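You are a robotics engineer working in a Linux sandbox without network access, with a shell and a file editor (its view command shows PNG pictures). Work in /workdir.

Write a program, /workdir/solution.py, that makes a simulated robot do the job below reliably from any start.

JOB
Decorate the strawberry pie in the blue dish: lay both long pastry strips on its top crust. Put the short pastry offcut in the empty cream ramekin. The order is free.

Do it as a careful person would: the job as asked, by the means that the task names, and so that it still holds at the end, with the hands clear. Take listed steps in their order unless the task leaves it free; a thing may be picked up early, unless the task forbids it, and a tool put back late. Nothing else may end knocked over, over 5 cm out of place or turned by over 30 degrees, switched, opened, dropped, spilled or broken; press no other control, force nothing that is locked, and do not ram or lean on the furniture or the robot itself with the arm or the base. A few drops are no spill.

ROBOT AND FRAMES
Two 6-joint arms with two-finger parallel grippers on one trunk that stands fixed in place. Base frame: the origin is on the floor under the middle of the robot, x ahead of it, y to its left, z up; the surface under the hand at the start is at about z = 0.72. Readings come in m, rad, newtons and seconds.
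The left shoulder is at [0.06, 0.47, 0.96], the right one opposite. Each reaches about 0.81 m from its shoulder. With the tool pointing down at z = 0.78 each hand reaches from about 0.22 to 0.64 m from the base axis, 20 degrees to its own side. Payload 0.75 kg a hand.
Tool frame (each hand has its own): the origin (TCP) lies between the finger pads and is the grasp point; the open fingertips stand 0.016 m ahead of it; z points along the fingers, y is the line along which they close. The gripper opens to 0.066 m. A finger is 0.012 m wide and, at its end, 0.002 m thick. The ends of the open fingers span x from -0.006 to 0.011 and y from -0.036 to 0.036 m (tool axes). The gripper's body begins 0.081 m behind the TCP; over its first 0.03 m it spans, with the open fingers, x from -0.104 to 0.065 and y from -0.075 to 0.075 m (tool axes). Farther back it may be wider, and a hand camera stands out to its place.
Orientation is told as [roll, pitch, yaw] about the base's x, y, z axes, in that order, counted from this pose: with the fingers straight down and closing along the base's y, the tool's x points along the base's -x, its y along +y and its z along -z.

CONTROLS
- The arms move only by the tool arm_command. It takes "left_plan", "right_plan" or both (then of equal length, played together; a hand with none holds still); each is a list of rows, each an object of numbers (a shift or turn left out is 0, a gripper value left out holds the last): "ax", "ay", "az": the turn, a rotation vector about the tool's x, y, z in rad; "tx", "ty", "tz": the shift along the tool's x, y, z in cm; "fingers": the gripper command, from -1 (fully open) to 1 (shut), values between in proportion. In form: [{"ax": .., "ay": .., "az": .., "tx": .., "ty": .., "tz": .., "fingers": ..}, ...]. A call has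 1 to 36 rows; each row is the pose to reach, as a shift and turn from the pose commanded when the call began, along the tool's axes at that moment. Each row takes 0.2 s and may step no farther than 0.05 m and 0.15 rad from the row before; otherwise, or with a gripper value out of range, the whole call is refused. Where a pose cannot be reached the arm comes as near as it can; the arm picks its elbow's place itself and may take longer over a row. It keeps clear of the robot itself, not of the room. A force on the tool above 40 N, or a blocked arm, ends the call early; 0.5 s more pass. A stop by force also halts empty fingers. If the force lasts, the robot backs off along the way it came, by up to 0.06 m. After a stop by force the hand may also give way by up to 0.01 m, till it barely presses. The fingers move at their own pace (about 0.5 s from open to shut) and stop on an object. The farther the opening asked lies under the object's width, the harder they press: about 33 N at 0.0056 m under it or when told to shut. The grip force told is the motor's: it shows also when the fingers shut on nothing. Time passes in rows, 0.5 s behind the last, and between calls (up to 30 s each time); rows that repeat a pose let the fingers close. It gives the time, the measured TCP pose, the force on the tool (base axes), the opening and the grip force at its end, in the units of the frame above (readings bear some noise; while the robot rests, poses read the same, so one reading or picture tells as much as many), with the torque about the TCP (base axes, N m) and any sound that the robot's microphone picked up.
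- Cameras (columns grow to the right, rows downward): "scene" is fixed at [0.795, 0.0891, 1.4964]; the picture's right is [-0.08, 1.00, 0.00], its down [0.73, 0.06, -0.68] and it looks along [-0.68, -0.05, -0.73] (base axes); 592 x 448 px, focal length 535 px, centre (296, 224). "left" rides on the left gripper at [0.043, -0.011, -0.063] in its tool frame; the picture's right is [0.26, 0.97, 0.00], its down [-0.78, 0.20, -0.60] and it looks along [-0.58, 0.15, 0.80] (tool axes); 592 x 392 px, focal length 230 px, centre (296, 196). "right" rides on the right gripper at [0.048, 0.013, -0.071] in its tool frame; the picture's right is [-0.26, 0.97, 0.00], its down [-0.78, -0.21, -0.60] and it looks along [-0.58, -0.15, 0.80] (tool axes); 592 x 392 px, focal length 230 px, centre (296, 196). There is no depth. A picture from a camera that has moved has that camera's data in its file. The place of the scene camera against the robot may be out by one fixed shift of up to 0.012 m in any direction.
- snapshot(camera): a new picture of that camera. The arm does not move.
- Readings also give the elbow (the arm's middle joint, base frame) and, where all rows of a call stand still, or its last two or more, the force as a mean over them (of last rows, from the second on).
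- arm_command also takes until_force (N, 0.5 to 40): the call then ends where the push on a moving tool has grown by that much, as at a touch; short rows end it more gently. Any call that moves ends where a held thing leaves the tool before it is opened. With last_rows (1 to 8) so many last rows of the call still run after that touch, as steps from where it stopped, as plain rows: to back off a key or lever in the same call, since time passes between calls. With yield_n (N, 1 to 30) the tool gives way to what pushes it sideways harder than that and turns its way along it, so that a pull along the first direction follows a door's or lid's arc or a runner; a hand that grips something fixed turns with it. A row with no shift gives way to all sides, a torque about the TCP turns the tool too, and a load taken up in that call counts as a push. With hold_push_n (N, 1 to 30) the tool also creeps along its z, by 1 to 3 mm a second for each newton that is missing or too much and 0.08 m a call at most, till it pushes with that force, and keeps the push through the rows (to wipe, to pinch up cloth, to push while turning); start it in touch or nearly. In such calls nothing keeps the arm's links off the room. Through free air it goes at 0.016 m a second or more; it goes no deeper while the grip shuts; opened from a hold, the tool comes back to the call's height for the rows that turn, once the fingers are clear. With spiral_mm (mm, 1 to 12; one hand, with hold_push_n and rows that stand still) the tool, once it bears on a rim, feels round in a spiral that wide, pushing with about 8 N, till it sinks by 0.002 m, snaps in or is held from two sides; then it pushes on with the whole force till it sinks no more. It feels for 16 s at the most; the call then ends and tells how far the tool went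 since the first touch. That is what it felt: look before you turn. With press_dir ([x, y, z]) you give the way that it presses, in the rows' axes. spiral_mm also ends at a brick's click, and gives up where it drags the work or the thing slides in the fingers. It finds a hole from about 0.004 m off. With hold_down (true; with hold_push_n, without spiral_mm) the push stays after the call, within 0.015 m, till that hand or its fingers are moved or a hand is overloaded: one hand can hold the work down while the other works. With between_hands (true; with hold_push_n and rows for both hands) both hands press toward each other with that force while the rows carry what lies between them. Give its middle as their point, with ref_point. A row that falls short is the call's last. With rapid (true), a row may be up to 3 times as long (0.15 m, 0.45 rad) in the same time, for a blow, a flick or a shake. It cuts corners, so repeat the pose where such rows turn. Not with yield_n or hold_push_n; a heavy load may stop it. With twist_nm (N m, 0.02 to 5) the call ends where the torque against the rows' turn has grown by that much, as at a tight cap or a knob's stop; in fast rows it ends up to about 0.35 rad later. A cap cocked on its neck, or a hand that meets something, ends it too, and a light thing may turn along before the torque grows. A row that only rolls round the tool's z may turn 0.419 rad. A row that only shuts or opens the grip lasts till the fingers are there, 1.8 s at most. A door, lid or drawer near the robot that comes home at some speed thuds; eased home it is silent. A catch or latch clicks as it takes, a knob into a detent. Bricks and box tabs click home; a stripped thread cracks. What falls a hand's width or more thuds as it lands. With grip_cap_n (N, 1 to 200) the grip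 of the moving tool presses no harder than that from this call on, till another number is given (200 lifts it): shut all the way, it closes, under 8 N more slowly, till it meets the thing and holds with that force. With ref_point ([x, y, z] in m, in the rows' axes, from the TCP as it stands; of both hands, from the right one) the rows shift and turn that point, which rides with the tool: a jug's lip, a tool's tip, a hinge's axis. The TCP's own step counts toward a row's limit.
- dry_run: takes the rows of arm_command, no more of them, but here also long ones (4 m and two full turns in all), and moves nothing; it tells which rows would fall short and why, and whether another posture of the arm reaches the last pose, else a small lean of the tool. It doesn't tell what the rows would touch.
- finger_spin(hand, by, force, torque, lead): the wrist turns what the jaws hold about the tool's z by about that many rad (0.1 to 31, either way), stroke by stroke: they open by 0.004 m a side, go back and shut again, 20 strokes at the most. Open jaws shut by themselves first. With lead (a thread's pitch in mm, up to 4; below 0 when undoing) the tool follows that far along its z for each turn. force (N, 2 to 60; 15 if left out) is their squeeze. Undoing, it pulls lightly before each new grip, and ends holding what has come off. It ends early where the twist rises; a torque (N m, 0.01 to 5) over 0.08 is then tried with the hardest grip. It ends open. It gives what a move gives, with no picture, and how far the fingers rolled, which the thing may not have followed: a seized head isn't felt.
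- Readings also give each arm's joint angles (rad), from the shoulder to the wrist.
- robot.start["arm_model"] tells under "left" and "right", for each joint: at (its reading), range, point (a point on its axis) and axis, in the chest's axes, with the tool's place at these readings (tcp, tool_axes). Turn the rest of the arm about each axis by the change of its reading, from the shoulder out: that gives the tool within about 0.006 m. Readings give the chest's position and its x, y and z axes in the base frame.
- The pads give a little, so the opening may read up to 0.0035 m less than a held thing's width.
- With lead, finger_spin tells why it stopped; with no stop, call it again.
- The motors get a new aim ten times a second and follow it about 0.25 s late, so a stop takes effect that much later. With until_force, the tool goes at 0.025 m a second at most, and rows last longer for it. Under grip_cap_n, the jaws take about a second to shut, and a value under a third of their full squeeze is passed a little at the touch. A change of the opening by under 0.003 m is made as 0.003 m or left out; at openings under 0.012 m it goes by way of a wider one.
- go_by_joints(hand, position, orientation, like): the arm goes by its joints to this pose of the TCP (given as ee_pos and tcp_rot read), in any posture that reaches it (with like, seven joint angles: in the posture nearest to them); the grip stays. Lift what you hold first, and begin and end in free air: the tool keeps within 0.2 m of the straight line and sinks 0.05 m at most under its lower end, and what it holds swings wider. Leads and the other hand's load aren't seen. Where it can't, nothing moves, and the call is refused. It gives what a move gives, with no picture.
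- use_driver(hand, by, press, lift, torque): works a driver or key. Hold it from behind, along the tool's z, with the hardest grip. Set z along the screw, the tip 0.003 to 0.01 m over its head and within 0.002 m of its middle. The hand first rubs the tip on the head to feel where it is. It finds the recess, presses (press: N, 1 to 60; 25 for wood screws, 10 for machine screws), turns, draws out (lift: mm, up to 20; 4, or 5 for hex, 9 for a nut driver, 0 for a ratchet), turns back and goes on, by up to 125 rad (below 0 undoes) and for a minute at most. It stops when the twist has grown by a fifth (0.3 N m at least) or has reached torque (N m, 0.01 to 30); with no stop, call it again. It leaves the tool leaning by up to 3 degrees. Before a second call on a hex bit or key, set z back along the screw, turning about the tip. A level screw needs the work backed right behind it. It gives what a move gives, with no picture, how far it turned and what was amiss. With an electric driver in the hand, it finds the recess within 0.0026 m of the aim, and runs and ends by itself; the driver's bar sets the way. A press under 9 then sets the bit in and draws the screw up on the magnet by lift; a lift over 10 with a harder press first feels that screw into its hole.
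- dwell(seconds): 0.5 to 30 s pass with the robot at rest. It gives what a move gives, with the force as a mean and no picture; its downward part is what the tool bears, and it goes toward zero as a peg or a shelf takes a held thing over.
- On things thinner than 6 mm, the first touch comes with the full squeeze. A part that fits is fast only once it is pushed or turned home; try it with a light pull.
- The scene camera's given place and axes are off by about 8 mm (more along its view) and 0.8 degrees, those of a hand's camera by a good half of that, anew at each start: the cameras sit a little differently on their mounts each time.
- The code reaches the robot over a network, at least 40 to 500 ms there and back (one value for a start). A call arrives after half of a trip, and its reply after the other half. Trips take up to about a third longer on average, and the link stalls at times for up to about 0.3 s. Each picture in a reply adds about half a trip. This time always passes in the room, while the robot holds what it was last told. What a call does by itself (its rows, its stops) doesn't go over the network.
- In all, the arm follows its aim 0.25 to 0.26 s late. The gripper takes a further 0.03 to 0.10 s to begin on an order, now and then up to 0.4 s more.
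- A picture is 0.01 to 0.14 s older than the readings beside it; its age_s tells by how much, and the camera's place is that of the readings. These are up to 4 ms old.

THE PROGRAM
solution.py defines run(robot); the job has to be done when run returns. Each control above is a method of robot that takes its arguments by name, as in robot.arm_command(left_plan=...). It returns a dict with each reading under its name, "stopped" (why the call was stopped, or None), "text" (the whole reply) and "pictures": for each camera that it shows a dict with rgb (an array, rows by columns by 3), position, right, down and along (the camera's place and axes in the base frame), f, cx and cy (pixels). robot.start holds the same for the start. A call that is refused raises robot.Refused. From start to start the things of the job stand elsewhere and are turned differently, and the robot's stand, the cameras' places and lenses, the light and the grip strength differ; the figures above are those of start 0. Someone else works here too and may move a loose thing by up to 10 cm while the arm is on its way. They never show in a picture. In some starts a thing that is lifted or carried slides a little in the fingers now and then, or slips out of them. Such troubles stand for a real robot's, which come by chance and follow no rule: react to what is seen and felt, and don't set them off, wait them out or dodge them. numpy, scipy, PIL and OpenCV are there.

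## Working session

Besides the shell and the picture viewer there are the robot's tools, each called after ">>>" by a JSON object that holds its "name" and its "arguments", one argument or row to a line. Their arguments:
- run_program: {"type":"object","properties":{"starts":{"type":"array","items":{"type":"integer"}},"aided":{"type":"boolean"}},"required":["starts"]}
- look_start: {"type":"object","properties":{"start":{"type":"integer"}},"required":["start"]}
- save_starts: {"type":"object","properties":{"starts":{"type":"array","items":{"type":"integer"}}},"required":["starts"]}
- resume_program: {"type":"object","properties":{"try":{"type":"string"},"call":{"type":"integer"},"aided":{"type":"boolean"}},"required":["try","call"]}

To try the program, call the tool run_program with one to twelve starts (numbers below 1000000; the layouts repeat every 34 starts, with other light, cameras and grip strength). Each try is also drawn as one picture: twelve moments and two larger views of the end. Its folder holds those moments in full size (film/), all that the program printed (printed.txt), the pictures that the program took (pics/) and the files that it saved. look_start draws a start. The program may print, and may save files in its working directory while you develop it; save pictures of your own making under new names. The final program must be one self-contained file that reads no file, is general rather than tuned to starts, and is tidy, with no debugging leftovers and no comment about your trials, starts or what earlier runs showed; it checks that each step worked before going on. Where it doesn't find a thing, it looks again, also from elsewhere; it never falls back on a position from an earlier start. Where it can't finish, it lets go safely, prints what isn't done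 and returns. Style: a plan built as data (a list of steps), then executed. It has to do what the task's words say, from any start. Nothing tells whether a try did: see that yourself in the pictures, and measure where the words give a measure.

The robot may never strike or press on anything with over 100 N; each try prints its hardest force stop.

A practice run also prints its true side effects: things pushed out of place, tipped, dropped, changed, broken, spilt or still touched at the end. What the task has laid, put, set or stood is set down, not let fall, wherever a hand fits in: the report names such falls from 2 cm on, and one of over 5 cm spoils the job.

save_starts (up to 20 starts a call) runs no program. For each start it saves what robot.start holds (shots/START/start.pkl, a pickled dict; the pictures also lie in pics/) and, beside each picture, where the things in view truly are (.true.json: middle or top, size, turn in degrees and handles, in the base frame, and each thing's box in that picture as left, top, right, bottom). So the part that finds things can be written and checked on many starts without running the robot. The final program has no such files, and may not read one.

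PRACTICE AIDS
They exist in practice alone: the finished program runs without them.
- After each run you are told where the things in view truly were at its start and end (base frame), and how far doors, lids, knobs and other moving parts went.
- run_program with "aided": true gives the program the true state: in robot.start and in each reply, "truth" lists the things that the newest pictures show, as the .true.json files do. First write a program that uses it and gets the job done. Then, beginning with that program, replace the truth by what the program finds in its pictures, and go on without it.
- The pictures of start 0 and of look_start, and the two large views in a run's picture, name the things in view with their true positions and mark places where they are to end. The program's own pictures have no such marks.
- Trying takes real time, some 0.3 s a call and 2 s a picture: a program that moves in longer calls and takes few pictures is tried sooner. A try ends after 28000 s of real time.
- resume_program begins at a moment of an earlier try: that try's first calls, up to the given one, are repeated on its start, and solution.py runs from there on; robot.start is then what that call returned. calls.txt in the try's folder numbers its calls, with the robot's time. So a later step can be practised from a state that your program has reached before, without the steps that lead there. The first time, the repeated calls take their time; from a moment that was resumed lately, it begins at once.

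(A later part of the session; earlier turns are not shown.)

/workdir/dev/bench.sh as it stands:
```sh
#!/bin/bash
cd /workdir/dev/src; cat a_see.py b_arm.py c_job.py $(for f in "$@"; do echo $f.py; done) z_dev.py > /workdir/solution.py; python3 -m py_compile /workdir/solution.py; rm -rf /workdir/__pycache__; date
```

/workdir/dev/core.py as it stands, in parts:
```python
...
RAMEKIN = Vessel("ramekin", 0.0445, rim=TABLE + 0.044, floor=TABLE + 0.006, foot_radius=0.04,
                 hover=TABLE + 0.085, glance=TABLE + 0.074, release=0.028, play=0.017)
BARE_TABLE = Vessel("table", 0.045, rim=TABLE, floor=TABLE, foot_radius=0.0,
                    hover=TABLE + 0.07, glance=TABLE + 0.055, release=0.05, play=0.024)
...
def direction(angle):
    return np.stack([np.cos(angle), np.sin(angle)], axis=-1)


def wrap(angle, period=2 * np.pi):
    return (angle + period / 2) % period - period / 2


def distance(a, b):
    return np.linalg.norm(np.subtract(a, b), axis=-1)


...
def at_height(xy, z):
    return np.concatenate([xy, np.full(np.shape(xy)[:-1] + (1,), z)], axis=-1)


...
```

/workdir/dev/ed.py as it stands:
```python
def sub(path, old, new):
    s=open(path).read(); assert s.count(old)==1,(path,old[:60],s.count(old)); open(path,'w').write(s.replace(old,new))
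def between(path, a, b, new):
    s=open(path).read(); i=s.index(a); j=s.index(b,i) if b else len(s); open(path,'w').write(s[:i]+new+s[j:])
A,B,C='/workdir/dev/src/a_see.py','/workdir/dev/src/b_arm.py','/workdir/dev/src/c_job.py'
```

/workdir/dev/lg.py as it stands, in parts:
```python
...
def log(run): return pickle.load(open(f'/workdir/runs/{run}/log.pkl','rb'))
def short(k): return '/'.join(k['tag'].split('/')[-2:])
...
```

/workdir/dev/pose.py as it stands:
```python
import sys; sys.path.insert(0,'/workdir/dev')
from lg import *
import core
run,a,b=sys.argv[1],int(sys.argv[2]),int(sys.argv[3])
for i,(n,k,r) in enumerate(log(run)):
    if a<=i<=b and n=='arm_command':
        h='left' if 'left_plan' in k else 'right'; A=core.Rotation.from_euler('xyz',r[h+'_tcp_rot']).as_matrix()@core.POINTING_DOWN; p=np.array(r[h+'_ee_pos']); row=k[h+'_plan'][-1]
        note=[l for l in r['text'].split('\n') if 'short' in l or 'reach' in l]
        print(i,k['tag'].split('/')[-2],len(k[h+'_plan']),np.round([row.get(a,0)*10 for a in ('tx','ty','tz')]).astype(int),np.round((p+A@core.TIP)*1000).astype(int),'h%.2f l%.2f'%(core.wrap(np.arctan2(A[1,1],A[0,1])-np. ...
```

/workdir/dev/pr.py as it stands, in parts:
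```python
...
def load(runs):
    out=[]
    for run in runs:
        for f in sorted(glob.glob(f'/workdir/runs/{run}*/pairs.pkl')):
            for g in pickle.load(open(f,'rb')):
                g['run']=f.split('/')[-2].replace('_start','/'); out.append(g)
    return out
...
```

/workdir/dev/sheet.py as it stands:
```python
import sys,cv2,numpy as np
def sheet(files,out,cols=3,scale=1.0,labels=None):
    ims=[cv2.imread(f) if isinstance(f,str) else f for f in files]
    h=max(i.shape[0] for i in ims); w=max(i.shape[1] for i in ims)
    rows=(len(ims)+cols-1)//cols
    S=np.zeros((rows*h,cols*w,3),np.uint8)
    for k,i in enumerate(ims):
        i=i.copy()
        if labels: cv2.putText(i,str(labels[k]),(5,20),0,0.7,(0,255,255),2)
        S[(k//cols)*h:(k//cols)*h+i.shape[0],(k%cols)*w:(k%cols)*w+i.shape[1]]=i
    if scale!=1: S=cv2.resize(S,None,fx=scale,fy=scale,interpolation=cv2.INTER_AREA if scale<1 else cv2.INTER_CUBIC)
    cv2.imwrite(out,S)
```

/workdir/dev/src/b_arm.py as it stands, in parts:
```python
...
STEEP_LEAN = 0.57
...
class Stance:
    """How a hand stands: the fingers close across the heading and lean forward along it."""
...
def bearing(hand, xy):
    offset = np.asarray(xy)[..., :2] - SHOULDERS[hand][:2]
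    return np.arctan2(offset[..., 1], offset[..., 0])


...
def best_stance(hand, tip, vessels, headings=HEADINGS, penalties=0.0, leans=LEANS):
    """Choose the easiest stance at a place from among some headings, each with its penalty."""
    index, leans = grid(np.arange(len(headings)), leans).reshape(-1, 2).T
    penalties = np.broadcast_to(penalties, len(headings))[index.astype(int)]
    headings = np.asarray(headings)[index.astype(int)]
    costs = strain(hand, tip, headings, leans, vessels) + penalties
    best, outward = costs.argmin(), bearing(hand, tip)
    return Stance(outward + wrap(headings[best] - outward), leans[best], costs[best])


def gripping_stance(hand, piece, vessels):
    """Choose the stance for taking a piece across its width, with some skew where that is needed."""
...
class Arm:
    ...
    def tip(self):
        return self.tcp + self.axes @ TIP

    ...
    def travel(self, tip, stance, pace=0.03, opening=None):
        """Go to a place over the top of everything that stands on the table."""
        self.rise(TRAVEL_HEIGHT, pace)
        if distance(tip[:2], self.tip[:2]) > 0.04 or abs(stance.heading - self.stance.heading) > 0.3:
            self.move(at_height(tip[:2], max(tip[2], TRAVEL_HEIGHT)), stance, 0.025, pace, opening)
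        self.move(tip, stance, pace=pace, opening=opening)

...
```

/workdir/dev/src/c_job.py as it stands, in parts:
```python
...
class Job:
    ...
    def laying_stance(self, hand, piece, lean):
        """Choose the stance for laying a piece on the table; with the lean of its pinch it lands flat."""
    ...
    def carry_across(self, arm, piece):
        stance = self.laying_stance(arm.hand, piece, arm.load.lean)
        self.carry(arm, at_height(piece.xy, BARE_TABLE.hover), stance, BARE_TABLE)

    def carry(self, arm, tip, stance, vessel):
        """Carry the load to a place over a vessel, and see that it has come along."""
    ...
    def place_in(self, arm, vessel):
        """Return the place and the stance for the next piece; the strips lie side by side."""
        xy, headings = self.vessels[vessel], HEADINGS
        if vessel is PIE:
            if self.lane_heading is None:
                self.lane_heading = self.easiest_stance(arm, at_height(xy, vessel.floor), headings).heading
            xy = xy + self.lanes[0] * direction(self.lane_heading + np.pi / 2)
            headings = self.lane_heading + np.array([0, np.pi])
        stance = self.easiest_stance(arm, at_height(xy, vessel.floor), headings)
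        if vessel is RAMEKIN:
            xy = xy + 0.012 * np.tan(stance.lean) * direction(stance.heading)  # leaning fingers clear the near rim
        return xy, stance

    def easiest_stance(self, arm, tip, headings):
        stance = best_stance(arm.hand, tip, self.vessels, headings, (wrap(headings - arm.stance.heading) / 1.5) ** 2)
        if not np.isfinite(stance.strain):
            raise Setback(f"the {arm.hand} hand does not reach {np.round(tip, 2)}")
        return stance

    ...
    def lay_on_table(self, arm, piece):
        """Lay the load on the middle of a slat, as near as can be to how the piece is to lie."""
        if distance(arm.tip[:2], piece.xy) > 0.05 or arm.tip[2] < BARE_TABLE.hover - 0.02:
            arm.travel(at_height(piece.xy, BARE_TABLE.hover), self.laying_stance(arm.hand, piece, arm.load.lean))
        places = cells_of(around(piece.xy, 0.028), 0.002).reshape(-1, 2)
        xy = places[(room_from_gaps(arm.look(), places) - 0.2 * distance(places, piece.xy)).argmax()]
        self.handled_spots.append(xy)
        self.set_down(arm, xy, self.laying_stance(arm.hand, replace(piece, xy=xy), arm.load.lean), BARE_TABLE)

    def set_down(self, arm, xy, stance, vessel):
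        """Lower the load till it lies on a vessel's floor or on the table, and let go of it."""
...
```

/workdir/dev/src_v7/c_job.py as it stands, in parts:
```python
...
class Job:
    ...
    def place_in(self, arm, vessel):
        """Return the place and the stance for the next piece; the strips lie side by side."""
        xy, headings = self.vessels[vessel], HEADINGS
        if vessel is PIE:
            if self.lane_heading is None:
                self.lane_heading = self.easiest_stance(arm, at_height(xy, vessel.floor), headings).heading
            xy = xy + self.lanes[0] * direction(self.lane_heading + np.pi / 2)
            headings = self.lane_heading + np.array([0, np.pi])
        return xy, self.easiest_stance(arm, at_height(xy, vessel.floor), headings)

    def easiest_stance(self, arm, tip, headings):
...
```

```bash
cd /workdir; python3 - <<'E'
import sys; sys.path.insert(0,'dev')
from lg import *
L=log('070_start153')
prev=None
for i,(n,k,r) in enumerate(L):
    t=(k or {}).get('tag','')
    s='/'.join(t.split('/')[:3])
    if s!=prev and i>190: print(i,n,t)
    prev=s
E
python3 dev/pose.py 070_start153 240 278 j
```

```text
217 arm_command _run_module_as_main/_run_code/carry_across/carry/swing/play
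219 snapshot _run_module_as_main/_run_code/lay_on_table
225 arm_command _run_module_as_main/_run_code/empty_hands/put_back/travel/rise/move/play
233 arm_command _run_module_as_main/_run_code/withdraw/lower/play
240 lower 1 [0 0 2] [487 -23 778] h-0.01 l0.24 R603 [ 12 -14  -1] [0.85 1.24 0.37 0.02 1.29 0.85] left hand out of reach, approached as far as the arm can: row 1 (row 1: joint 2 at its end (1 is at 
241 lower 1 [-2 -2 11] [489 -26 791] h-0.01 l0.26 R605 [-15  16   2] [0.84 1.24 0.33 0.04 1.32 0.85] left hand out of reach, approached as far as the arm can: row 1 (row 1: joint 2 at its end (1 is at 
242 lower 1 [0 0 2] [487 -23 785] h-0.00 l0.24 R604 [-13  13   1] [0.84 1.24 0.34 0.04 1.32 0.85] left hand out of reach, approached as far as the arm can: row 1 (row 1: joint 2 at its end (1 is at 
243 lower 1 [-3 -2 11] [487 -23 785] h-0.00 l0.24 R604 [-6  6  0] [0.84 1.24 0.34 0.04 1.32 0.85] left hand out of reach, approached as far as the arm can: row 1 (row 1: joint 2 at its end (1 is at 
244 lower 1 [0 0 2] [486 -24 785] h0.00 l0.24 R604 [-3  2  1] [0.84 1.24 0.34 0.06 1.32 0.84] left hand out of reach, approached as far as the arm can: row 1 (row 1: joint 2 at its end (1 is at 
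245 lower 1 [0 0 2] [484 -20 778] h0.00 l0.23 R604 [ 11 -13  -1] [0.84 1.24 0.36 0.06 1.31 0.84] left hand out of reach, approached as far as the arm can: row 1 (row 1: joint 2 at its end (1 is at 
246 lower 1 [-3 -2 11] [483 -20 778] h0.01 l0.23 R604 [-11  11  -1] [0.83 1.24 0.36 0.08 1.32 0.84] left hand out of reach, approached as far as the arm can: row 1 (row 1: joint 2 at its end (1 is at 
247 lower 1 [0 0 2] [482 -19 775] h0.00 l0.23 R603 [  9 -11  -2] [0.83 1.24 0.38 0.09 1.31 0.82] left hand out of reach, approached as far as the arm can: row 1 (row 1: joint 2 at its end (1 is at 
248 lower 1 [-3 -2 11] [482 -20 781] h0.00 l0.23 R604 [-13  13   1] [0.82 1.24 0.35 0.1  1.33 0.82] left hand out of reach, approached as far as the arm can: row 1 (row 1: joint 2 at its end (1 is at 
249 lower 1 [0 0 2] [482 -20 782] h0.01 l0.24 R604 [-6  6  0] [0.82 1.24 0.35 0.11 1.34 0.82] left hand out of reach, approached as far as the arm can: row 1 (row 1: joint 2 at its end (1 is at 
250 lower 1 [0 0 2] [479 -17 776] h0.01 l0.22 R604 [-10  12  -1] [0.82 1.24 0.37 0.12 1.34 0.82] left hand out of reach, approached as far as the arm can: row 1 (row 1: joint 2 at its end (1 is at 
251 lower 1 [-3 -2 11] [480 -18 782] h0.01 l0.23 R604 [-9  8  2] [0.82 1.24 0.35 0.13 1.35 0.82] left hand out of reach, approached as far as the arm can: row 1 (row 1: joint 2 at its end (1 is at 
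252 lower 1 [0 0 2] [478 -16 778] h0.02 l0.23 R604 [-12  12   0] [0.81 1.24 0.36 0.14 1.35 0.82] left hand out of reach, approached as far as the arm can: row 1 (row 1: joint 2 at its end (1 is at 
253 lower 1 [-4 -2 11] [477 -15 771] h0.02 l0.22 R603 [ 14 -15  -2] [0.81 1.24 0.39 0.14 1.34 0.81] left hand out of reach, approached as far as the arm can: row 1 (row 1: joint 2 at its end (1 is at 
254 lower 1 [-4 -2 11] [476 -14 768] h0.02 l0.22 R603 [  9 -11  -2] [0.81 1.24 0.4  0.15 1.33 0.81] left hand out of reach, approached as far as the arm can: row 1 (row 1: joint 2 at its end (1 is at 
255 lower 1 [-4 -2 11] [475 -13 767] h0.02 l0.22 R602 [ 15 -16  -2] [0.81 1.24 0.4  0.16 1.33 0.8 ] left hand out of reach, approached as far as the arm can: row 1 (row 1: joint 2 at its end (1 is at 
256 lower 1 [-4 -2 11] [476 -14 772] h0.02 l0.23 R603 [-13  13   0] [0.8  1.24 0.39 0.16 1.34 0.8 ] left hand out of reach, approached as far as the arm can: row 1 (row 1: joint 2 at its end (1 is at 
257 lower 1 [0 0 2] [474 -12 766] h0.03 l0.23 R602 [ 15 -16  -2] [0.8  1.24 0.4  0.16 1.33 0.8 ] left hand out of reach, approached as far as the arm can: row 1 (row 1: joint 2 at its end (1 is at 
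258 lower 1 [-4 -2 11] [474 -12 766] h0.03 l0.23 R602 [ 14 -15  -1] [0.8  1.24 0.41 0.17 1.34 0.8 ] left hand out of reach, approached as far as the arm can: row 1 (row 1: joint 2 at its end (1 is at 
259 lower 1 [0 0 2] [474 -13 768] h0.03 l0.24 R602 [ 3 -4 -2] [0.8  1.24 0.4  0.18 1.34 0.8 ] 
260 lower 1 [0 0 2] [472 -10 763] h0.03 l0.24 R602 [ 8 -8 -3] [0.79 1.24 0.42 0.19 1.34 0.78] 
261 lower 1 [-4 -2 11] [472 -10 763] h0.03 l0.24 R602 [ 12 -13  -3] [0.79 1.24 0.42 0.19 1.34 0.78] left hand out of reach, approached as far as the arm can: row 1 (row 1: joint 2 at its end (1 is at 
262 lower 1 [0 0 2] [471  -9 765] h0.03 l0.24 R602 [-4  3 -2] [0.79 1.24 0.42 0.2  1.35 0.78] 
263 lower 1 [0 0 2] [470 -10 767] h0.03 l0.24 R602 [-1  0 -1] [0.79 1.24 0.41 0.21 1.36 0.78] 
264 lower 1 [0 0 2] [468  -7 762] h0.04 l0.25 R602 [ 17 -16  -2] [0.79 1.24 0.43 0.22 1.35 0.78] 
265 lower 1 [-5 -2 10] [468  -8 765] h0.04 l0.25 R602 [-14  12  -1] [0.78 1.24 0.42 0.22 1.36 0.78] left hand out of reach, approached as far as the arm can: row 1 (row 1: joint 2 at its end (1 is at 
266 lower 1 [0 0 2] [468  -8 766] h0.04 l0.26 R602 [-15  13   0] [0.78 1.24 0.41 0.23 1.36 0.78] 
267 lower 1 [0 0 2] [466  -5 759] h0.04 l0.25 R601 [ 12 -12  -3] [0.78 1.24 0.44 0.23 1.35 0.78] 
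268 lower 1 [-5 -2 10] [465  -5 759] h0.04 l0.26 R601 [ 17 -18  -3] [0.78 1.24 0.44 0.24 1.35 0.77] left hand out of reach, approached as far as the arm can: row 1 (row 1: joint 2 at its end (1 is at 
269 lower 1 [0 0 2] [466  -7 768] h0.04 l0.26 R602 [-17  15   2] [0.78 1.24 0.41 0.24 1.38 0.77] 
270 lower 1 [0 0 2] [464  -4 761] h0.04 l0.26 R602 [ 14 -15   0] [0.78 1.24 0.43 0.24 1.37 0.77] 
271 lower 1 [-5 -2 10] [463  -4 759] h0.05 l0.26 R601 [ 12 -13  -1] [0.78 1.24 0.44 0.25 1.37 0.77] left hand out of reach, approached as far as the arm can: row 1 (row 1: joint 2 at its end (1 is at 
272 lower 1 [-5 -2 10] [464  -4 759] h0.05 l0.26 R601 [10 -9 -2] [0.78 1.24 0.44 0.25 1.36 0.77] left hand out of reach, approached as far as the arm can: row 1 (row 1: joint 2 at its end (1 is at 
273 set_opening 2 [0 0 0] [465  -4 762] h0.04 l0.27 R602 [-16  15   0] [0.78 1.24 0.43 0.26 1.37 0.77] 
274 move 4 [ -23  -26 -102] [464  -3 766] h0.04 l0.27 R602 [ 4 -5 -2] [0.78 1.24 0.42 0.25 1.39 0.77] left hand out of reach, approached as far as the arm can: row 1 (row 1: joint 2 at its end (1 is at 
275 move 4 [-23 -26 -98] [469  -3 784] h0.05 l0.28 R604 [-15  14   1] [0.77 1.24 0.36 0.26 1.44 0.78] left hand out of reach, approached as far as the arm can: row 1 (row 1: joint 2 at its end (1 is at 
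276 move 3 [-20 -23 -81] [469  -1 782] h0.05 l0.27 R604 [ 7 -7 -2] [0.76 1.24 0.36 0.26 1.44 0.78] left hand out of reach, approached as far as the arm can: row 1 (row 1: joint 2 at its end (1 is at 
277 move 3 [-20 -25 -82] [467   1 782] h0.05 l0.28 R603 [-9  7 -2] [0.76 1.24 0.36 0.27 1.45 0.78] left hand out of reach, approached as far as the arm can: row 1 (row 1: joint 2 at its end (1 is at 
```

```bash
cd /workdir; python3 dev/pose.py 070_start153 205 232 j | cut -c1-150; python3 - <<'E'
import sys; sys.path.insert(0,'dev')
from lg import *
L=log('070_start153')
for i in (217,220,221,222,225):
    print(i, L[i][2]['text'][:600]); print()
print(L[0][2].keys() if L[0][2] else None)
E
```

```text
205 lower 1 [ 0 -2  3] [672  90 724] h-0.45 l0.74 R583 [ 5 -5  3] [ 0.58  1.23  0.74 -0.17  0.44  0.26] left hand out of reach, approached as far as t
206 lower 1 [1 0 1] [672  90 724] h-0.45 l0.74 R583 [ 7 -5  4] [ 0.58  1.23  0.74 -0.17  0.44  0.26] 
207 lower 1 [1 0 1] [672  90 723] h-0.45 l0.74 R583 [ 12 -10   4] [ 0.58  1.23  0.74 -0.17  0.44  0.26] 
208 lower 1 [1 0 1] [672  90 723] h-0.45 l0.74 R583 [13 -8  4] [ 0.58  1.23  0.74 -0.17  0.44  0.26] left hand out of reach, approached as far as the 
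209 lower 1 [1 0 1] [672  90 723] h-0.45 l0.74 R583 [ 6 -4  7] [ 0.58  1.23  0.74 -0.17  0.44  0.26] 
210 straddle 1 [-3  0 -4] [672  90 723] h-0.45 l0.74 R583 [ 19 -13   1] [ 0.58  1.23  0.75 -0.17  0.44  0.26] 
212 squeeze 1 [0 0 0] [672  90 723] h-0.45 l0.74 R583 [ 18 -13   0] [ 0.58  1.23  0.75 -0.17  0.44  0.26] 
213 squeeze 1 [0 0 0] [672  90 724] h-0.45 l0.74 R583 [ 16 -12   1] [ 0.58  1.23  0.75 -0.17  0.44  0.26] 
214 squeeze 1 [0 0 0] [674  95 724] h-0.45 l0.74 R582 [-1  1  2] [ 0.57  1.23  0.76 -0.17  0.43  0.25] 
215 squeeze 1 [0 0 0] [673  93 724] h-0.45 l0.74 R582 [-3  4  3] [ 0.57  1.23  0.76 -0.17  0.43  0.25] 
216 squeeze 1 [0 0 0] [673  93 724] h-0.45 l0.74 R582 [-3  3  3] [ 0.57  1.23  0.76 -0.17  0.43  0.25] 
217 swing 9 [  15 -198 -134] [493 -35 816] h-0.06 l0.78 R565 [-12  20   4] [ 1.04  0.99  0.93 -0.82  0.87  1.43] 
221 move 10 [26  0 65] [498 -40 789] h-0.03 l0.41 R601 [-18  24   2] [ 0.93  1.21  0.44 -0.24  1.15  0.98] left hand out of reach, approached as far a
222 move 6 [ 0  5 42] [498 -40 787] h-0.03 l0.39 R603 [-16  21   4] [ 0.92  1.23  0.4  -0.22  1.18  0.97] left hand out of reach, approached as far as
223 move 6 [-1  4 41] [497 -39 785] h-0.03 l0.38 R602 [-6  6  3] [ 0.92  1.23  0.4  -0.2   1.18  0.96] left hand out of reach, approached as far as th
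224 move 6 [-3  3 39] [497 -39 784] h-0.03 l0.37 R602 [ 5 -6  2] [ 0.91  1.23  0.41 -0.18  1.18  0.95] left hand out of reach, approached as far as th
225 move 4 [-65 -10 -62] [497 -38 785] h-0.03 l0.36 R603 [-17  22   2] [ 0.91  1.23  0.4  -0.17  1.2   0.94] left hand out of reach, approached as far
226 move 4 [-64 -10 -60] [497 -36 788] h-0.03 l0.35 R603 [-17  21   2] [ 0.9   1.23  0.38 -0.15  1.21  0.93] left hand out of reach, approached as far
227 move 4 [-62 -12 -59] [497 -36 789] h-0.02 l0.34 R604 [-16  17   2] [ 0.9   1.24  0.36 -0.14  1.23  0.92] left hand out of reach, approached as far
228 move 4 [-60 -13 -58] [495 -34 784] h-0.02 l0.33 R603 [  8 -11   1] [ 0.9   1.24  0.37 -0.14  1.23  0.92] left hand out of reach, approached as far
229 move 4 [-61 -10 -64] [496 -32 784] h-0.03 l0.32 R604 [  7 -11   0] [ 0.89  1.24  0.37 -0.12  1.23  0.91] left hand out of reach, approached as far
230 move 4 [-60 -13 -65] [496 -33 793] h-0.02 l0.32 R604 [-14  15   2] [ 0.89  1.24  0.34 -0.11  1.25  0.9 ] left hand out of reach, approached as far
231 move 4 [-57 -11 -57] [495 -32 786] h-0.02 l0.31 R604 [-8 10  0] [ 0.88  1.24  0.36 -0.1   1.25  0.9 ] left hand out of reach, approached as far as
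232 move 4 [-59 -13 -63] [494 -30 782] h-0.02 l0.30 R603 [-6  6 -3] [ 0.88  1.24  0.37 -0.09  1.25  0.9 ] left hand out of reach, approached as far as
217 time: 287.6
left_ee_pos: [0.4844, -0.034, 0.8294]
left_tcp_rot: [-0.072, -0.777, -0.014]
left_wrist_force: [-12.1, 20.3, 3.6]
left_ft_torque: [-0.24, -0.02, -0.18]
left_gripper_width: 0.0054
left_grasp_force: 0.1
left_joint angles: [1.042, 0.99, 0.0, 0.934, -0.822, 0.874, 1.433]
left_elbow: [0.2031, 0.2249, 1.075]
right_ee_pos: [0.269, -0.3988, 0.9879]
right_tcp_rot: [0.016, -0.003, -0.002]
right_wrist_force: [-0.1, 0.0, -0.9]
right_ft_torque: [-0.02, -0.01, -0.03]
right_gripper_width: 0.0659
right_grasp_force: 0.1
right_joint angles: [0.316, -0.435, 0.0, 2.239, 0.014, 1.33, 0.314]
right_elbow

220 taken

221 time: 291.0
left_ee_pos: [0.4952, -0.0382, 0.8043]
left_tcp_rot: [-0.148, -0.386, 0.024]
left_wrist_force: [-18.5, 24.5, 2.2]
left_ft_torque: [-0.27, -0.3, -0.06]
left_gripper_width: 0.0054
left_grasp_force: 0.0
left_joint angles: [0.927, 1.206, 0.0, 0.443, -0.239, 1.152, 0.983]
left_elbow: [0.241, 0.2289, 1.0109]
left hand out of reach, approached as far as the arm can: row 5 (row 5: joint 2 at its end (1 is at the shoulder); short by 0.006 m and 0.087 rad)
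right_ee_pos: [0.269, -0.3988, 0.9879]
right_tcp_rot: [0.016, -0.003, -0.002]
right_wrist_force: [-0.3, -0.5, -0.4]
right_ft_torque: [0.0

222 time: 292.0
left_ee_pos: [0.495, -0.0378, 0.8024]
left_tcp_rot: [-0.148, -0.365, 0.024]
left_wrist_force: [-15.6, 20.9, 3.7]
left_ft_torque: [-0.27, -0.3, -0.07]
left_gripper_width: 0.0054
left_grasp_force: 0.1
left_joint angles: [0.922, 1.227, 0.0, 0.403, -0.216, 1.18, 0.967]
left_elbow: [0.243, 0.2289, 1.0051]
left hand out of reach, approached as far as the arm can: row 1 (row 1: joint 2 at its end (1 is at the shoulder); short by 0.007 m and 0.087 rad)
right_ee_pos: [0.269, -0.3988, 0.9879]
right_tcp_rot: [0.016, -0.003, -0.002]
right_wrist_force: [0.2, -0.4, -0.7]
right_ft_torque: [0.01, 

225 time: 295.1
left_ee_pos: [0.4942, -0.0351, 0.8012]
left_tcp_rot: [-0.159, -0.328, 0.024]
left_wrist_force: [-17.1, 21.9, 1.7]
left_ft_torque: [-0.32, -0.27, -0.06]
left_gripper_width: 0.0054
left_grasp_force: 0.1
left_joint angles: [0.909, 1.23, 0.0, 0.396, -0.173, 1.196, 0.944]
left_elbow: [0.2461, 0.2309, 1.0041]
left hand out of reach, approached as far as the arm can: row 1 (row 1: joint 2 at its end (1 is at the shoulder); short by 0.021 m and 0.122 rad)
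right_ee_pos: [0.269, -0.3988, 0.9879]
right_tcp_rot: [0.016, -0.003, -0.002]
right_wrist_force: [0.1, 0.3, -0.2]
right_ft_torque: [-0.0

dict_keys(['stopped', 'text', 'time', 'left_ee_pos', 'left_tcp_rot', 'left_wrist_force', 'left_ft_torque', 'left_gripper_width', 'left_grasp_force', 'left_joint angles', 'left_elbow', 'right_ee_pos', 'right_tcp_rot', 'right_wrist_force', 'right_ft_torque', 'right_gripper_width', 'right_grasp_force', 'right_joint angles', 'right_elbow', 'chest position', 'chest axes', 'truth', 'pictures', 'arm_model'])
```

```bash
cd /workdir; cp -r dev/src dev/src_v9; python3 - <<'E'
import sys; sys.path.insert(0,'dev')
from ed import *
sub(B,'''    best, outward = costs.argmin(), bearing(hand, tip)
    return Stance(outward + wrap(headings[best] - outward), leans[best], costs[best])
''','''    best, outward = costs.argmin(), bearing(hand, tip)
    if not np.isfinite(costs[best]):
        return Stance(outward, STEEP_LEAN, np.inf)  # none will do, but this one comes near
    return Stance(outward + wrap(headings[best] - outward), leans[best], costs[best])
''')
sub(C,'''        stance = self.easiest_stance(arm, at_height(xy, vessel.floor), headings)
        if vessel is RAMEKIN:
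            xy = xy + 0.012 * np.tan(stance.lean) * direction(stance.heading)  # leaning fingers clear the near rim
        return xy, stance
''','''        return xy, self.easiest_stance(arm, at_height(xy, vessel.floor), headings)
''')
sub(C,'''        if distance(arm.tip[:2], piece.xy) > 0.05 or arm.tip[2] < BARE_TABLE.hover - 0.02:
            arm.travel(at_height(piece.xy, BARE_TABLE.hover), self.laying_stance(arm.hand, piece, arm.load.lean))
''','''        stance = self.laying_stance(arm.hand, piece, arm.load.lean)
        if distance(arm.tip[:2], piece.xy) > 0.05 or arm.tip[2] < BARE_TABLE.hover - 0.02:
            arm.travel(at_height(piece.xy, BARE_TABLE.hover), stance)
''')
sub(C,'''        self.set_down(arm, xy, self.laying_stance(arm.hand, replace(piece, xy=xy), arm.load.lean), BARE_TABLE)
''','''        self.set_down(arm, xy, stance, BARE_TABLE)
''')
E
dev/bench.sh probe
```

```text
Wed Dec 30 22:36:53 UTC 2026
```

>>> {"name": "run_program", "arguments": {
  "starts": [153,210,106,119,140,149],
  "aided": true
}}

```text
start 153: the program ran to its end; ended at 814 s after 601 calls; force stops 2, the hardest at 40 N; side effects: ramekin was pushed out of place; picture: runs/071_start153/film.png
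truly, at the start (base frame, m): pastry offcut middle [0.671, 0.077, 0.722]; ramekin middle [0.57, -0.103, 0.743], turned -26.0 degrees; pastry strip middle [0.581, 0.126, 0.722]; strawberry pie middle [0.378, 0.36, 0.753]; pastry strip middle [0.646, 0.201, 0.722]; pie dish middle [0.38, 0.358, 0.751], turned 45.0 degrees; baking sheet middle [0.396, 0.368, 0.729], turned 45.0 degrees
truly, at the end (base frame, m): pastry offcut middle [0.62, -0.196, 0.732]; ramekin middle [0.609, -0.179, 0.743], turned -28.0 degrees; pastry strip middle [0.359, 0.328, 0.783]; strawberry pie middle [0.378, 0.36, 0.753]; pastry strip middle [0.469, 0.399, 0.776]; pie dish middle [0.38, 0.358, 0.751], turned 45.0 degrees; baking sheet middle [0.396, 0.368, 0.729], turned 45.0 degrees
s65L l24 17.5 >11.4! >10.0 >p H43 H113:161 w f50^11:0 ok
s58L l16 13.5 >8.8 >p H28 f47^16:0 ok
o67L l42 14.7 >5.6! >t H30 H26:239 w H26:255 w H26:244 w f28:0 o50R l-16 18.0 >9.7   STOP 287 ['carry', 'swing', 'play'] stopped in row 17 (right hand): the force on the tool passed its limit at 40 N (the readings are from after the stop); the commanded pose is now the measured one
Setback: the right hand ran into something.
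  STOP 288 ['rise', 'move', 'play'] stopped in row 8 (right hand): the force on the tool passed its limit at 40 N (the readings are from after the stop); the commanded pose is now the measured one
Setback: the right hand ran into something.
H15:348 >t H29 f29:0 o52R l16 14.4 >5.0! >r H30 H26:289 w H30:320 w H33:309 w H35:295 w f39:0 Setback: the offcut does not show at the ramekin.
Setback: the offcut is out of the right hand's reach.
Setback: the offcut is out of the right hand's reach.
Setback: the offcut is out of the right hand's reach.
o64R l50 16.8 >5.0! >r f44 f41:0 ok
calls 602 real 2401

start 210: the program ran to its end; ended at 317 s after 260 calls; force stops 0; side effects: none; picture: runs/071_start210/film.png
truly, at the start (base frame, m): pastry offcut middle [0.671, 0.077, 0.722]; ramekin middle [0.684, -0.159, 0.743], turned 76.0 degrees; pastry strip middle [0.581, 0.125, 0.722]; strawberry pie middle [0.378, 0.36, 0.753]; pastry strip middle [0.646, 0.201, 0.722]; pie dish middle [0.38, 0.358, 0.751], turned 45.0 degrees; baking sheet middle [0.396, 0.368, 0.729], turned 45.0 degrees
truly, at the end (base frame, m): pastry offcut middle [0.695, -0.164, 0.734]; ramekin middle [0.675, -0.164, 0.743], turned 77.0 degrees; pastry strip middle [0.357, 0.331, 0.783]; strawberry pie middle [0.378, 0.36, 0.753]; pastry strip middle [0.408, 0.394, 0.78]; pie dish middle [0.38, 0.358, 0.751], turned 45.0 degrees; baking sheet middle [0.396, 0.368, 0.729], turned 45.0 degrees
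s67L l24 16.9 >11.0 >p H41 f48^12:0 ok
s60L l16 13.2 >8.6 >p H30 f47^14:0 ok
o69L l44 14.0 >5.3! gone:0 Setback: the offcut did not come up.
o64L l36 17.9 >6.8 >t H37 f37:0 Setback: the offcut is not where it was.
o45R l34 16.3 >5.0 >r H49 f22:1 ok
calls 261 real 662

start 106: the program ran to its end; ended at 295 s after 203 calls; force stops 0; side effects: none; picture: runs/071_start106/film.png
truly, at the start (base frame, m): pastry offcut middle [0.671, 0.077, 0.722]; ramekin middle [0.615, -0.098, 0.743], turned 6.0 degrees; pastry strip middle [0.581, 0.125, 0.722]; strawberry pie middle [0.378, 0.36, 0.753]; pastry strip middle [0.646, 0.201, 0.722]; pie dish middle [0.38, 0.358, 0.751], turned 45.0 degrees; baking sheet middle [0.396, 0.368, 0.729], turned 45.0 degrees
truly, at the end (base frame, m): pastry offcut middle [0.619, -0.092, 0.737]; ramekin middle [0.611, -0.101, 0.743], turned 7.0 degrees; pastry strip middle [0.361, 0.328, 0.783]; strawberry pie middle [0.378, 0.36, 0.753]; pastry strip middle [0.406, 0.387, 0.779]; pie dish middle [0.38, 0.358, 0.751], turned 45.0 degrees; baking sheet middle [0.396, 0.368, 0.729], turned 45.0 degrees
s63L l22 16.7 >10.9 >p H34 f46^9:0 ok
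s56L l16 13.2 >8.6 >p H30 f47^16:0 ok
o65L l42 13.5 >5.1! >t H40 f47:0 o45R l18 14.1 >7.2 >r H55 f59:0 ok
calls 204 real 683

start 119: the program ran to its end; ended at 194 s after 196 calls; force stops 0; side effects: none; picture: runs/071_start119/film.png
truly, at the start (base frame, m): pastry offcut middle [0.671, 0.077, 0.722]; ramekin middle [0.57, -0.103, 0.743], turned -26.0 degrees; pastry strip middle [0.581, 0.125, 0.722]; strawberry pie middle [0.378, 0.36, 0.753]; pastry strip middle [0.646, 0.201, 0.722]; pie dish middle [0.38, 0.358, 0.751], turned 45.0 degrees; baking sheet middle [0.396, 0.368, 0.729], turned 45.0 degrees
truly, at the end (base frame, m): pastry offcut middle [0.671, 0.077, 0.722]; ramekin middle [0.57, -0.103, 0.743], turned -26.0 degrees; pastry strip middle [0.361, 0.326, 0.783]; strawberry pie middle [0.378, 0.36, 0.753]; pastry strip middle [0.426, 0.416, 0.778]; pie dish middle [0.38, 0.358, 0.751], turned 45.0 degrees; baking sheet middle [0.396, 0.368, 0.729], turned 45.0 degrees
s66L l24 17.5 >11.4 >p H42 H95:49 w f40^9:0 ok
s59L l16 13.5 >8.8 >p H33 f46^16:0 ok
Setback: the left hand did not get to [0.64 0.12 0.76].
Setback: the left hand did not get to [0.54 0.16 0.86].
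Setback: the left hand did not get to [0.38 0.26 0.98].
Setback: the left hand did not get to [0.38 0.26 0.98].
Setback: the left hand did not get to [0.38 0.26 0.98].
Setback: the left hand did not get to [0.38 0.26 0.98].
Setback: the left hand did not get to [0.38 0.26 0.98].
Setback: the left hand did not get to [0.38 0.26 0.98].
Setback: the left hand did not get to [0.38 0.26 0.98].
Setback: the left hand did not get to [0.38 0.26 0.98].
Setback: the left hand did not get to [0.38 0.26 0.98].
Setback: the left hand did not get to [0.38 0.26 0.98].
Setback: the left hand did not get to [0.38 0.26 0.98].
Setback: the left hand did not get to [0.38 0.26 0.98].
Setback: the left hand did not get to [0.38 0.26 0.98].
Setback: the left hand did not get to [0.38 0.26 0.98].
Setback: the left hand did not get to [0.38 0.26 0.98].
Setback: the left hand did not get to [0.38 0.26 0.98].
Setback: the left hand did not get to [0.38 0.26 0.98].
Not done: 1 of 1 offcut(s) not seen to lie at the ramekin.
calls 197 real 673

start 140: the program ran to its end; ended at 389 s after 257 calls; force stops 0; side effects: none; picture: runs/071_start140/film.png
truly, at the start (base frame, m): pastry offcut middle [0.671, 0.077, 0.722]; ramekin middle [0.615, -0.097, 0.743], turned 6.0 degrees; pastry strip middle [0.581, 0.126, 0.722]; strawberry pie middle [0.378, 0.36, 0.753]; pastry strip middle [0.646, 0.201, 0.722]; pie dish middle [0.38, 0.358, 0.751], turned 45.0 degrees; baking sheet middle [0.396, 0.368, 0.729], turned 45.0 degrees
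truly, at the end (base frame, m): pastry offcut middle [0.612, -0.084, 0.731]; ramekin middle [0.609, -0.101, 0.743], turned 7.0 degrees; pastry strip middle [0.364, 0.324, 0.783]; strawberry pie middle [0.378, 0.36, 0.753]; pastry strip middle [0.379, 0.385, 0.78]; pie dish middle [0.38, 0.358, 0.751], turned 45.0 degrees; baking sheet middle [0.396, 0.368, 0.729], turned 45.0 degrees
s65L l24 17.3 >11.2 >p H40 f44^13:0 ok
s58L l16 13.3 >8.6 >p H29 f47^15:0 ok
o67L l42 14.3 >5.4! >t gone gone:0 Setback: the offcut is not where it was.
o61L l22 13.5 >8.8 >t H41 f41:0 o44R l24 10.5 >4.2 >r H46 f46:0 ok
calls 258 real 726

start 149: the program ran to its end; ended at 437 s after 390 calls; force stops 0; side effects: ramekin was pushed out of place; picture: runs/071_start149/film.png
truly, at the start (base frame, m): pastry offcut middle [0.671, 0.077, 0.722]; ramekin middle [0.647, -0.142, 0.743], turned -91.0 degrees; pastry strip middle [0.581, 0.125, 0.722]; strawberry pie middle [0.378, 0.36, 0.753]; pastry strip middle [0.646, 0.201, 0.722]; pie dish middle [0.38, 0.358, 0.751], turned 45.0 degrees; baking sheet middle [0.396, 0.368, 0.729], turned 45.0 degrees
truly, at the end (base frame, m): pastry offcut middle [0.419, 0.035, 0.723]; ramekin middle [0.685, -0.177, 0.743], turned -85.0 degrees; pastry strip middle [0.36, 0.333, 0.783]; strawberry pie middle [0.378, 0.36, 0.753]; pastry strip middle [0.407, 0.375, 0.78]; pie dish middle [0.38, 0.358, 0.751], turned 45.0 degrees; baking sheet middle [0.396, 0.368, 0.729], turned 45.0 degrees
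s67L l24 17.0 >11.1! >10.1! >9.1 >p H36 f51^13:0 ok
s59L l16 13.3 >8.7 >p H32 f45^16:0 ok
o65L l42 14.2 >5.4! >t gone gone:0 Setback: the offcut is not where it was.
o58L l26 11.9 >7.2! >6.2 f56:0 Setback: the offcut did not come up.
o56L l16 8.3 >4.6 >t H58 f59:0 o44R l20 6.1 >2.4 >r H63 Setback: the fingers were held up on their way down.
H56:98 >t H55 H100:137 w f59:0 o44R l18 14.9 >5.0! gone:0 Setback: the offcut did not come up.
Not done: 1 of 1 offcut(s) not seen to lie at the ramekin.
calls 391 real 930
```

```bash
cd /workdir; python3 dev/pose.py 071_start119 108 135 j | cut -c1-190
```

```text
108 move 1 [15 -6  7] [385 272 841] h-1.23 l0.82 R280 [ 2 -2  5] [ 0.18  0.2   2.38  1.46  0.7  -2.3 ] 
109 set_opening 2 [0 0 0] [384 273 839] h-1.23 l0.82 R280 [-1  0  1] [ 0.18  0.2   2.38  1.46  0.7  -2.3 ] 
111 set_opening 2 [0 0 0] [384 273 840] h-1.23 l0.82 R280 [-1  0  1] [ 0.18  0.2   2.38  1.47  0.7  -2.31] 
113 move 8 [ 26   1 -33] [362 325 838] h-0.68 l0.04 R346 [-10   6   1] [ 0.43  0.15  2.12  0.04  0.85 -0.28] 
114 move 1 [  0  -1 -27] [358 327 852] h-0.69 l0.03 R354 [  1   0 -10] [ 0.44  0.13  2.09  0.03  0.94 -0.27] 
115 move 6 [ 117   -2 -117] [273 397 975] h-0.00 l0.03 R321 [12 -5  1] [ 0.31 -0.42  2.22  0.02  1.32  0.3 ] 
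117 move 14 [-275 -251  125] [560 147 869] h-0.49 l0.86 R437 [-9  7  6] [ 0.6   0.5   1.72 -0.92  0.1   1.  ] 
118 move 2 [26 -7 30] [565 134 834] h-0.52 l0.88 R443 [-2  2  5] [ 0.61  0.6   1.7  -2.09  0.06  2.16] 
120 move 4 [  6  25 105] [577 131 816] h-0.55 l0.86 R456 [-11   3   9] [ 0.59  0.67  1.63 -2.    0.03  2.03] left hand out of reach, approached as far as the arm can: row 1 (row 1: the arm c
121 move 3 [-1 23 85] [579 130 815] h-0.55 l0.86 R459 [-9  4 10] [ 0.59  0.68  1.62 -1.9   0.02  1.93] left hand out of reach, approached as far as the arm can: row 1 (row 1: the arm can't t
122 move 3 [ 0 23 82] [581 130 813] h-0.55 l0.86 R461 [-10   3  10] [ 0.59  0.68  1.61 -1.86  0.02  1.89] left hand out of reach, approached as far as the arm can: row 1 (row 1: the arm can'
123 move 3 [-1 22 80] [582 129 811] h-0.55 l0.86 R462 [-9  3  8] [ 0.59  0.69  1.6  -1.82  0.02  1.85] left hand out of reach, approached as far as the arm can: row 1 (row 1: the arm can't t
124 move 3 [-11   2 -72] [582 129 810] h-0.56 l0.85 R462 [ 0 -1  0] [ 0.58  0.69  1.6  -1.79  0.02  1.82] left hand out of reach, approached as far as the arm can: row 1 (row 1: the arm can'
125 move 3 [-11   2 -72] [579 131 807] h-0.55 l0.85 R460 [ 4 -3 -6] [ 0.58  0.69  1.61 -1.78  0.02  1.8 ] left hand out of reach, approached as far as the arm can: row 1 (row 1: the arm can'
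126 move 3 [-15   2 -72] [576 133 802] h-0.56 l0.83 R458 [  6  -5 -10] [ 0.58  0.69  1.62 -1.75  0.01  1.77] left hand out of reach, approached as far as the arm can: row 1 (row 1: the arm c
127 move 3 [-20   2 -73] [574 135 800] h-0.56 l0.82 R457 [  8  -6 -12] [ 0.58  0.69  1.63 -1.74  0.01  1.76] left hand out of reach, approached as far as the arm can: row 1 (row 1: the arm c
128 move 3 [ -9   2 -87] [526 170 865] h-0.60 l0.74 R417 [13 -8 -7] [ 0.56  0.41  1.82 -2.97 -0.17  2.95] 
129 move 7 [  45  -10 -194] [517 176 872] h-0.58 l0.70 R415 [13 -7 -7] [ 0.56  0.38  1.83 -3.05 -0.24  3.04] left hand out of reach, approached as far as the arm can: row 1 (row 1: joint 4, 
130 move 7 [  50   -9 -179] [514 178 872] h-0.58 l0.68 R415 [ 8 -6 -8] [ 0.56  0.37  1.83 -3.05 -0.26  3.04] left hand out of reach, approached as far as the arm can: row 1 (row 1: joint 4, 
131 move 7 [  51   -8 -176] [512 179 874] h-0.58 l0.67 R415 [10 -4 -8] [ 0.56  0.36  1.83 -3.05 -0.29  3.06] left hand out of reach, approached as far as the arm can: row 1 (row 1: joint 4, 
132 move 7 [  52   -8 -172] [510 182 875] h-0.57 l0.65 R415 [ 8 -3 -8] [ 0.56  0.35  1.83 -3.05 -0.31  3.06] left hand out of reach, approached as far as the arm can: row 1 (row 1: joint 4, 
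133 move 7 [  53   -9 -168] [509 185 878] h-0.57 l0.65 R415 [12 -8 -7] [ 0.56  0.35  1.83 -3.05 -0.32  3.05] left hand out of reach, approached as far as the arm can: row 1 (row 1: joint 4, 
134 move 7 [  55  -11 -165] [507 187 879] h-0.57 l0.64 R414 [12 -7 -7] [ 0.55  0.34  1.83 -3.06 -0.34  3.06] left hand out of reach, approached as far as the arm can: row 1 (row 1: joint 4, 
135 move 6 [  55  -11 -161] [507 189 882] h-0.57 l0.64 R414 [13 -9 -7] [ 0.55  0.33  1.83 -3.05 -0.35  3.05] left hand out of reach, approached as far as the arm can: row 1 (row 1: joint 4, 
```

```bash
cd /workdir; python3 dev/pose.py 071_start153 278 300 j | cut -c1-190; cat dev/lg.py; cat dev/src/z_dev.py
```

```text
278 lower 1 [-1  0  2] [504 -28 721] h-1.60 l0.29 R582 [16 11  8] [0.71 1.15 0.76 0.24 1.04 2.2 ] 
279 lower 1 [-1  0  2] [505 -28 721] h-1.60 l0.29 R582 [ 9  5 10] [0.71 1.15 0.76 0.24 1.04 2.2 ] 
280 straddle 1 [ 1  0 -5] [505 -28 721] h-1.60 l0.29 R582 [14  9  6] [0.71 1.15 0.76 0.24 1.04 2.2 ] 
282 squeeze 1 [0 0 0] [504 -28 721] h-1.60 l0.29 R582 [12  9  6] [0.71 1.15 0.76 0.24 1.04 2.2 ] 
283 squeeze 1 [0 0 0] [504 -28 721] h-1.60 l0.29 R582 [11  9  5] [0.71 1.15 0.76 0.24 1.04 2.2 ] 
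284 squeeze 1 [0 0 0] [503 -30 721] h-1.60 l0.28 R582 [-24 -21   6] [0.71 1.15 0.76 0.24 1.05 2.2 ] 
285 squeeze 1 [0 0 0] [503 -30 721] h-1.60 l0.28 R582 [-22 -19   6] [0.71 1.15 0.76 0.24 1.05 2.2 ] 
286 squeeze 1 [0 0 0] [503 -30 721] h-1.60 l0.28 R582 [-20 -17   6] [0.71 1.15 0.76 0.24 1.05 2.2 ] 
287 swing 20 [ -31   84 -107] [552 -81 836] h-0.22 l0.24 R588 [-17 -15  -2] [ 0.7   0.98  0.69 -0.09  1.25  0.95] 
288 move 11 [ -8 -11 -27] [548 -88 839] h-1.04 l0.22 R586 [-28 -21  -2] [0.62 0.97 0.71 0.12 1.28 1.62] 
289 move 5 [ -4  -2 -26] [543 -95 843] h-1.59 l0.30 R571 [31 20 -1] [0.58 0.88 0.88 0.24 1.18 2.1 ] 
290 move 1 [  5   5 -21] [547 -97 862] h-1.62 l0.33 R571 [19 12 -4] [0.57 0.85 0.88 0.25 1.19 2.11] 
291 move 3 [ 64 -47  16] [506 -32 870] h-1.62 l0.34 R573 [-2 -2 -4] [0.71 0.85 0.86 0.19 1.15 2.26] 
292 move 3 [-22  -9  76] [506 -25 810] h-1.61 l0.33 R570 [-22 -19   2] [0.72 0.94 0.88 0.2  1.04 2.24] 
293 move 1 [-10  -4  17] [504 -26 791] h-1.60 l0.31 R571 [-25 -20   2] [0.72 0.98 0.87 0.21 1.04 2.23] 
294 move 2 [-7 -1 15] [504 -28 778] h-1.60 l0.31 R571 [3 4 5] [0.72 1.   0.87 0.21 1.03 2.22] 
295 move 18 [ 2 14  6] [525 -43 746] h-0.18 l0.80 R561 [ 18  27 -12] [ 0.97  1.1   0.97 -0.94  0.96  1.66] 
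296 move 2 [-21   8 -20] [527 -33 775] h-0.17 l0.82 R560 [ 17  24 -10] [ 0.98  1.05  0.98 -0.95  0.96  1.66] 
298 move 14 [  9  -8 -11] [501 -27 775] h-1.59 l0.30 R571 [27 24 -7] [0.72 1.   0.88 0.21 1.03 2.21] 
import sys,pickle,cv2,numpy as np
sys.path.insert(0,'/workdir/dev')
from sheet import sheet
np.set_printoptions(precision=4,suppress=True,linewidth=190)
def log(run): return pickle.load(open(f'/workdir/runs/{run}/log.pkl','rb'))
def short(k): return '/'.join(k['tag'].split('/')[-2:])
def pics(run,a=0,b=10000): return [(i,short(k),list(r['pictures'].values())[0]) for i,(n,k,r) in enumerate(log(run)) if n=='snapshot' and a<=i<=b]
if __name__=='__main__':
    run,mode=sys.argv[1:3]; a,b=(int(sys.argv[3]),int(sys.argv[4])) if len(sys.argv)>3 else (0,10000)
    if mode in('pics','crop'):
        P=pics(run,a,b); f=(lambda im:im) if mode=='pics' else (lambda im:im[0:260,166:426])
        sheet([f(p['rgb'])[...,::-1] for i,t,p in P],'/workdir/dev/view/a.png',4 if mode=='pics' else 7,0.7 if mode=='pics' else 1,[f'{i} {t.split("/")[-1]}' for i,t,p in P])
    else:
        for i,(n,k,r) in enumerate(log(run)):
            if not(a<=i<=b) or i==0: continue
            if n=='snapshot':
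                if mode in('truth','all'):
                    for t in r.get('truth',[]):
                        if 'corners' in t and 'pastry' in t['name']:
                            c=np.array(t['corners']); print(i,short(k),t['name'][7:],t['centre'],'top',t['top_z'],'sides',np.round(np.linalg.norm(c-np.roll(c,1,0),axis=1)*1000)[:2])
                elif mode=='calls': print(i,'snap')
            elif mode in('calls','all'):
                h='left' if 'left_plan' in k else 'right'; row=k[h+'_plan'][-1]
                print(i,short(k),h[0],len(k[h+'_plan']),np.round([row.get(a,0)*10 for a in ('tx','ty','tz')],1),'t',r['time'],r[h+'_ee_pos'],'F',r[h+'_wrist_force'],r[h+'_gripper_width'],r['stopped'] or '')


# ---- development recorder
import pickle as _pickle, time as _time, traceback as _tb
np.set_printoptions(precision=4, suppress=True)
class _Rec:
    def __init__(s, r): s.r = r; s.start = r.start; s.Refused = r.Refused; s.log = [("start", None, r.start)]
    def __getattr__(s, n):
        def f(**k):
            r = getattr(s.r, n)(**k)
            tag = "/".join(fr.name for fr in _tb.extract_stack()[:-1] if fr.name not in ("<module>", "run", "execute", "f", "command", "look"))
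            s.log.append((n, dict(k, tag=tag), r))
            if r.get("stopped") and "left the tool" not in r["stopped"]: print("  STOP", len(s.log) - 1, tag.split("/")[-3:], r["stopped"])
            return r
        return f
_run = run
def run(robot):
    rec = _Rec(robot); t = _time.time()
    try: _run(rec)
    finally:
        print("calls", len(rec.log), "real", round(_time.time() - t)); _pickle.dump(rec.log, open("log.pkl", "wb"))
```

```bash
cd /workdir; cat > dev/rk.py <<'E'
import sys; sys.path.insert(0,'/workdir/dev')
from lg import *
for run in sys.argv[1:]:
    print(run); last=None; li=0
    for i,(n,k,r) in enumerate(log(run)):
        for t in r.get('truth',[]):
            if t['name']=='ramekin':
                c=np.array(t['centre'][:2])
                if last is None or np.linalg.norm(c-last)>0.003: print('  ',li,'-',i,short(k) if k else '',c); last=c
                li=i
E
python3 dev/rk.py 071_start153 071_start149 071_start210 071_start140 071_start106
```

```text
071_start153
   0 - 0  [ 0.57  -0.103]
   172 - 173 move/play [ 0.575 -0.105]
   173 - 174 sway/play [ 0.627 -0.133]
   360 - 361 set_opening/play [ 0.621 -0.135]
   395 - 396 wipe/play [ 0.61  -0.139]
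   397 - 398 move/play [ 0.604 -0.14 ]
   423 - 424 wipe/play [ 0.614 -0.145]
   452 - 453 lift_clear/play [ 0.607 -0.141]
   482 - 483 wipe/play [ 0.606 -0.145]
   483 - 484 lift_clear/play [ 0.609 -0.152]
   538 - 539 move/play [ 0.611 -0.157]
   540 - 541 move/play [ 0.611 -0.16 ]
   547 - 548 lower/play [ 0.611 -0.164]
   551 - 552 lower/play [ 0.611 -0.17 ]
   566 - 567 swing/play [ 0.609 -0.176]
   580 - 581 lift_clear/play [ 0.609 -0.179]
071_start149
   0 - 0  [ 0.647 -0.142]
   286 - 287 move/play [ 0.703 -0.158]
   287 - 288 lay_in_goal/line_up [ 0.706 -0.159]
   288 - 289 move/play [ 0.719 -0.163]
   298 - 299 move/play [ 0.685 -0.177]
071_start210
   0 - 0  [ 0.684 -0.159]
   237 - 238 set_opening/play [ 0.68  -0.162]
   239 - 240 move/play [ 0.675 -0.164]
071_start140
   0 - 0  [ 0.615 -0.097]
   237 - 238 set_opening/play [ 0.61  -0.101]
071_start106
   0 - 0  [ 0.615 -0.098]
   184 - 185 lift_clear/play [ 0.611 -0.1  ]
```

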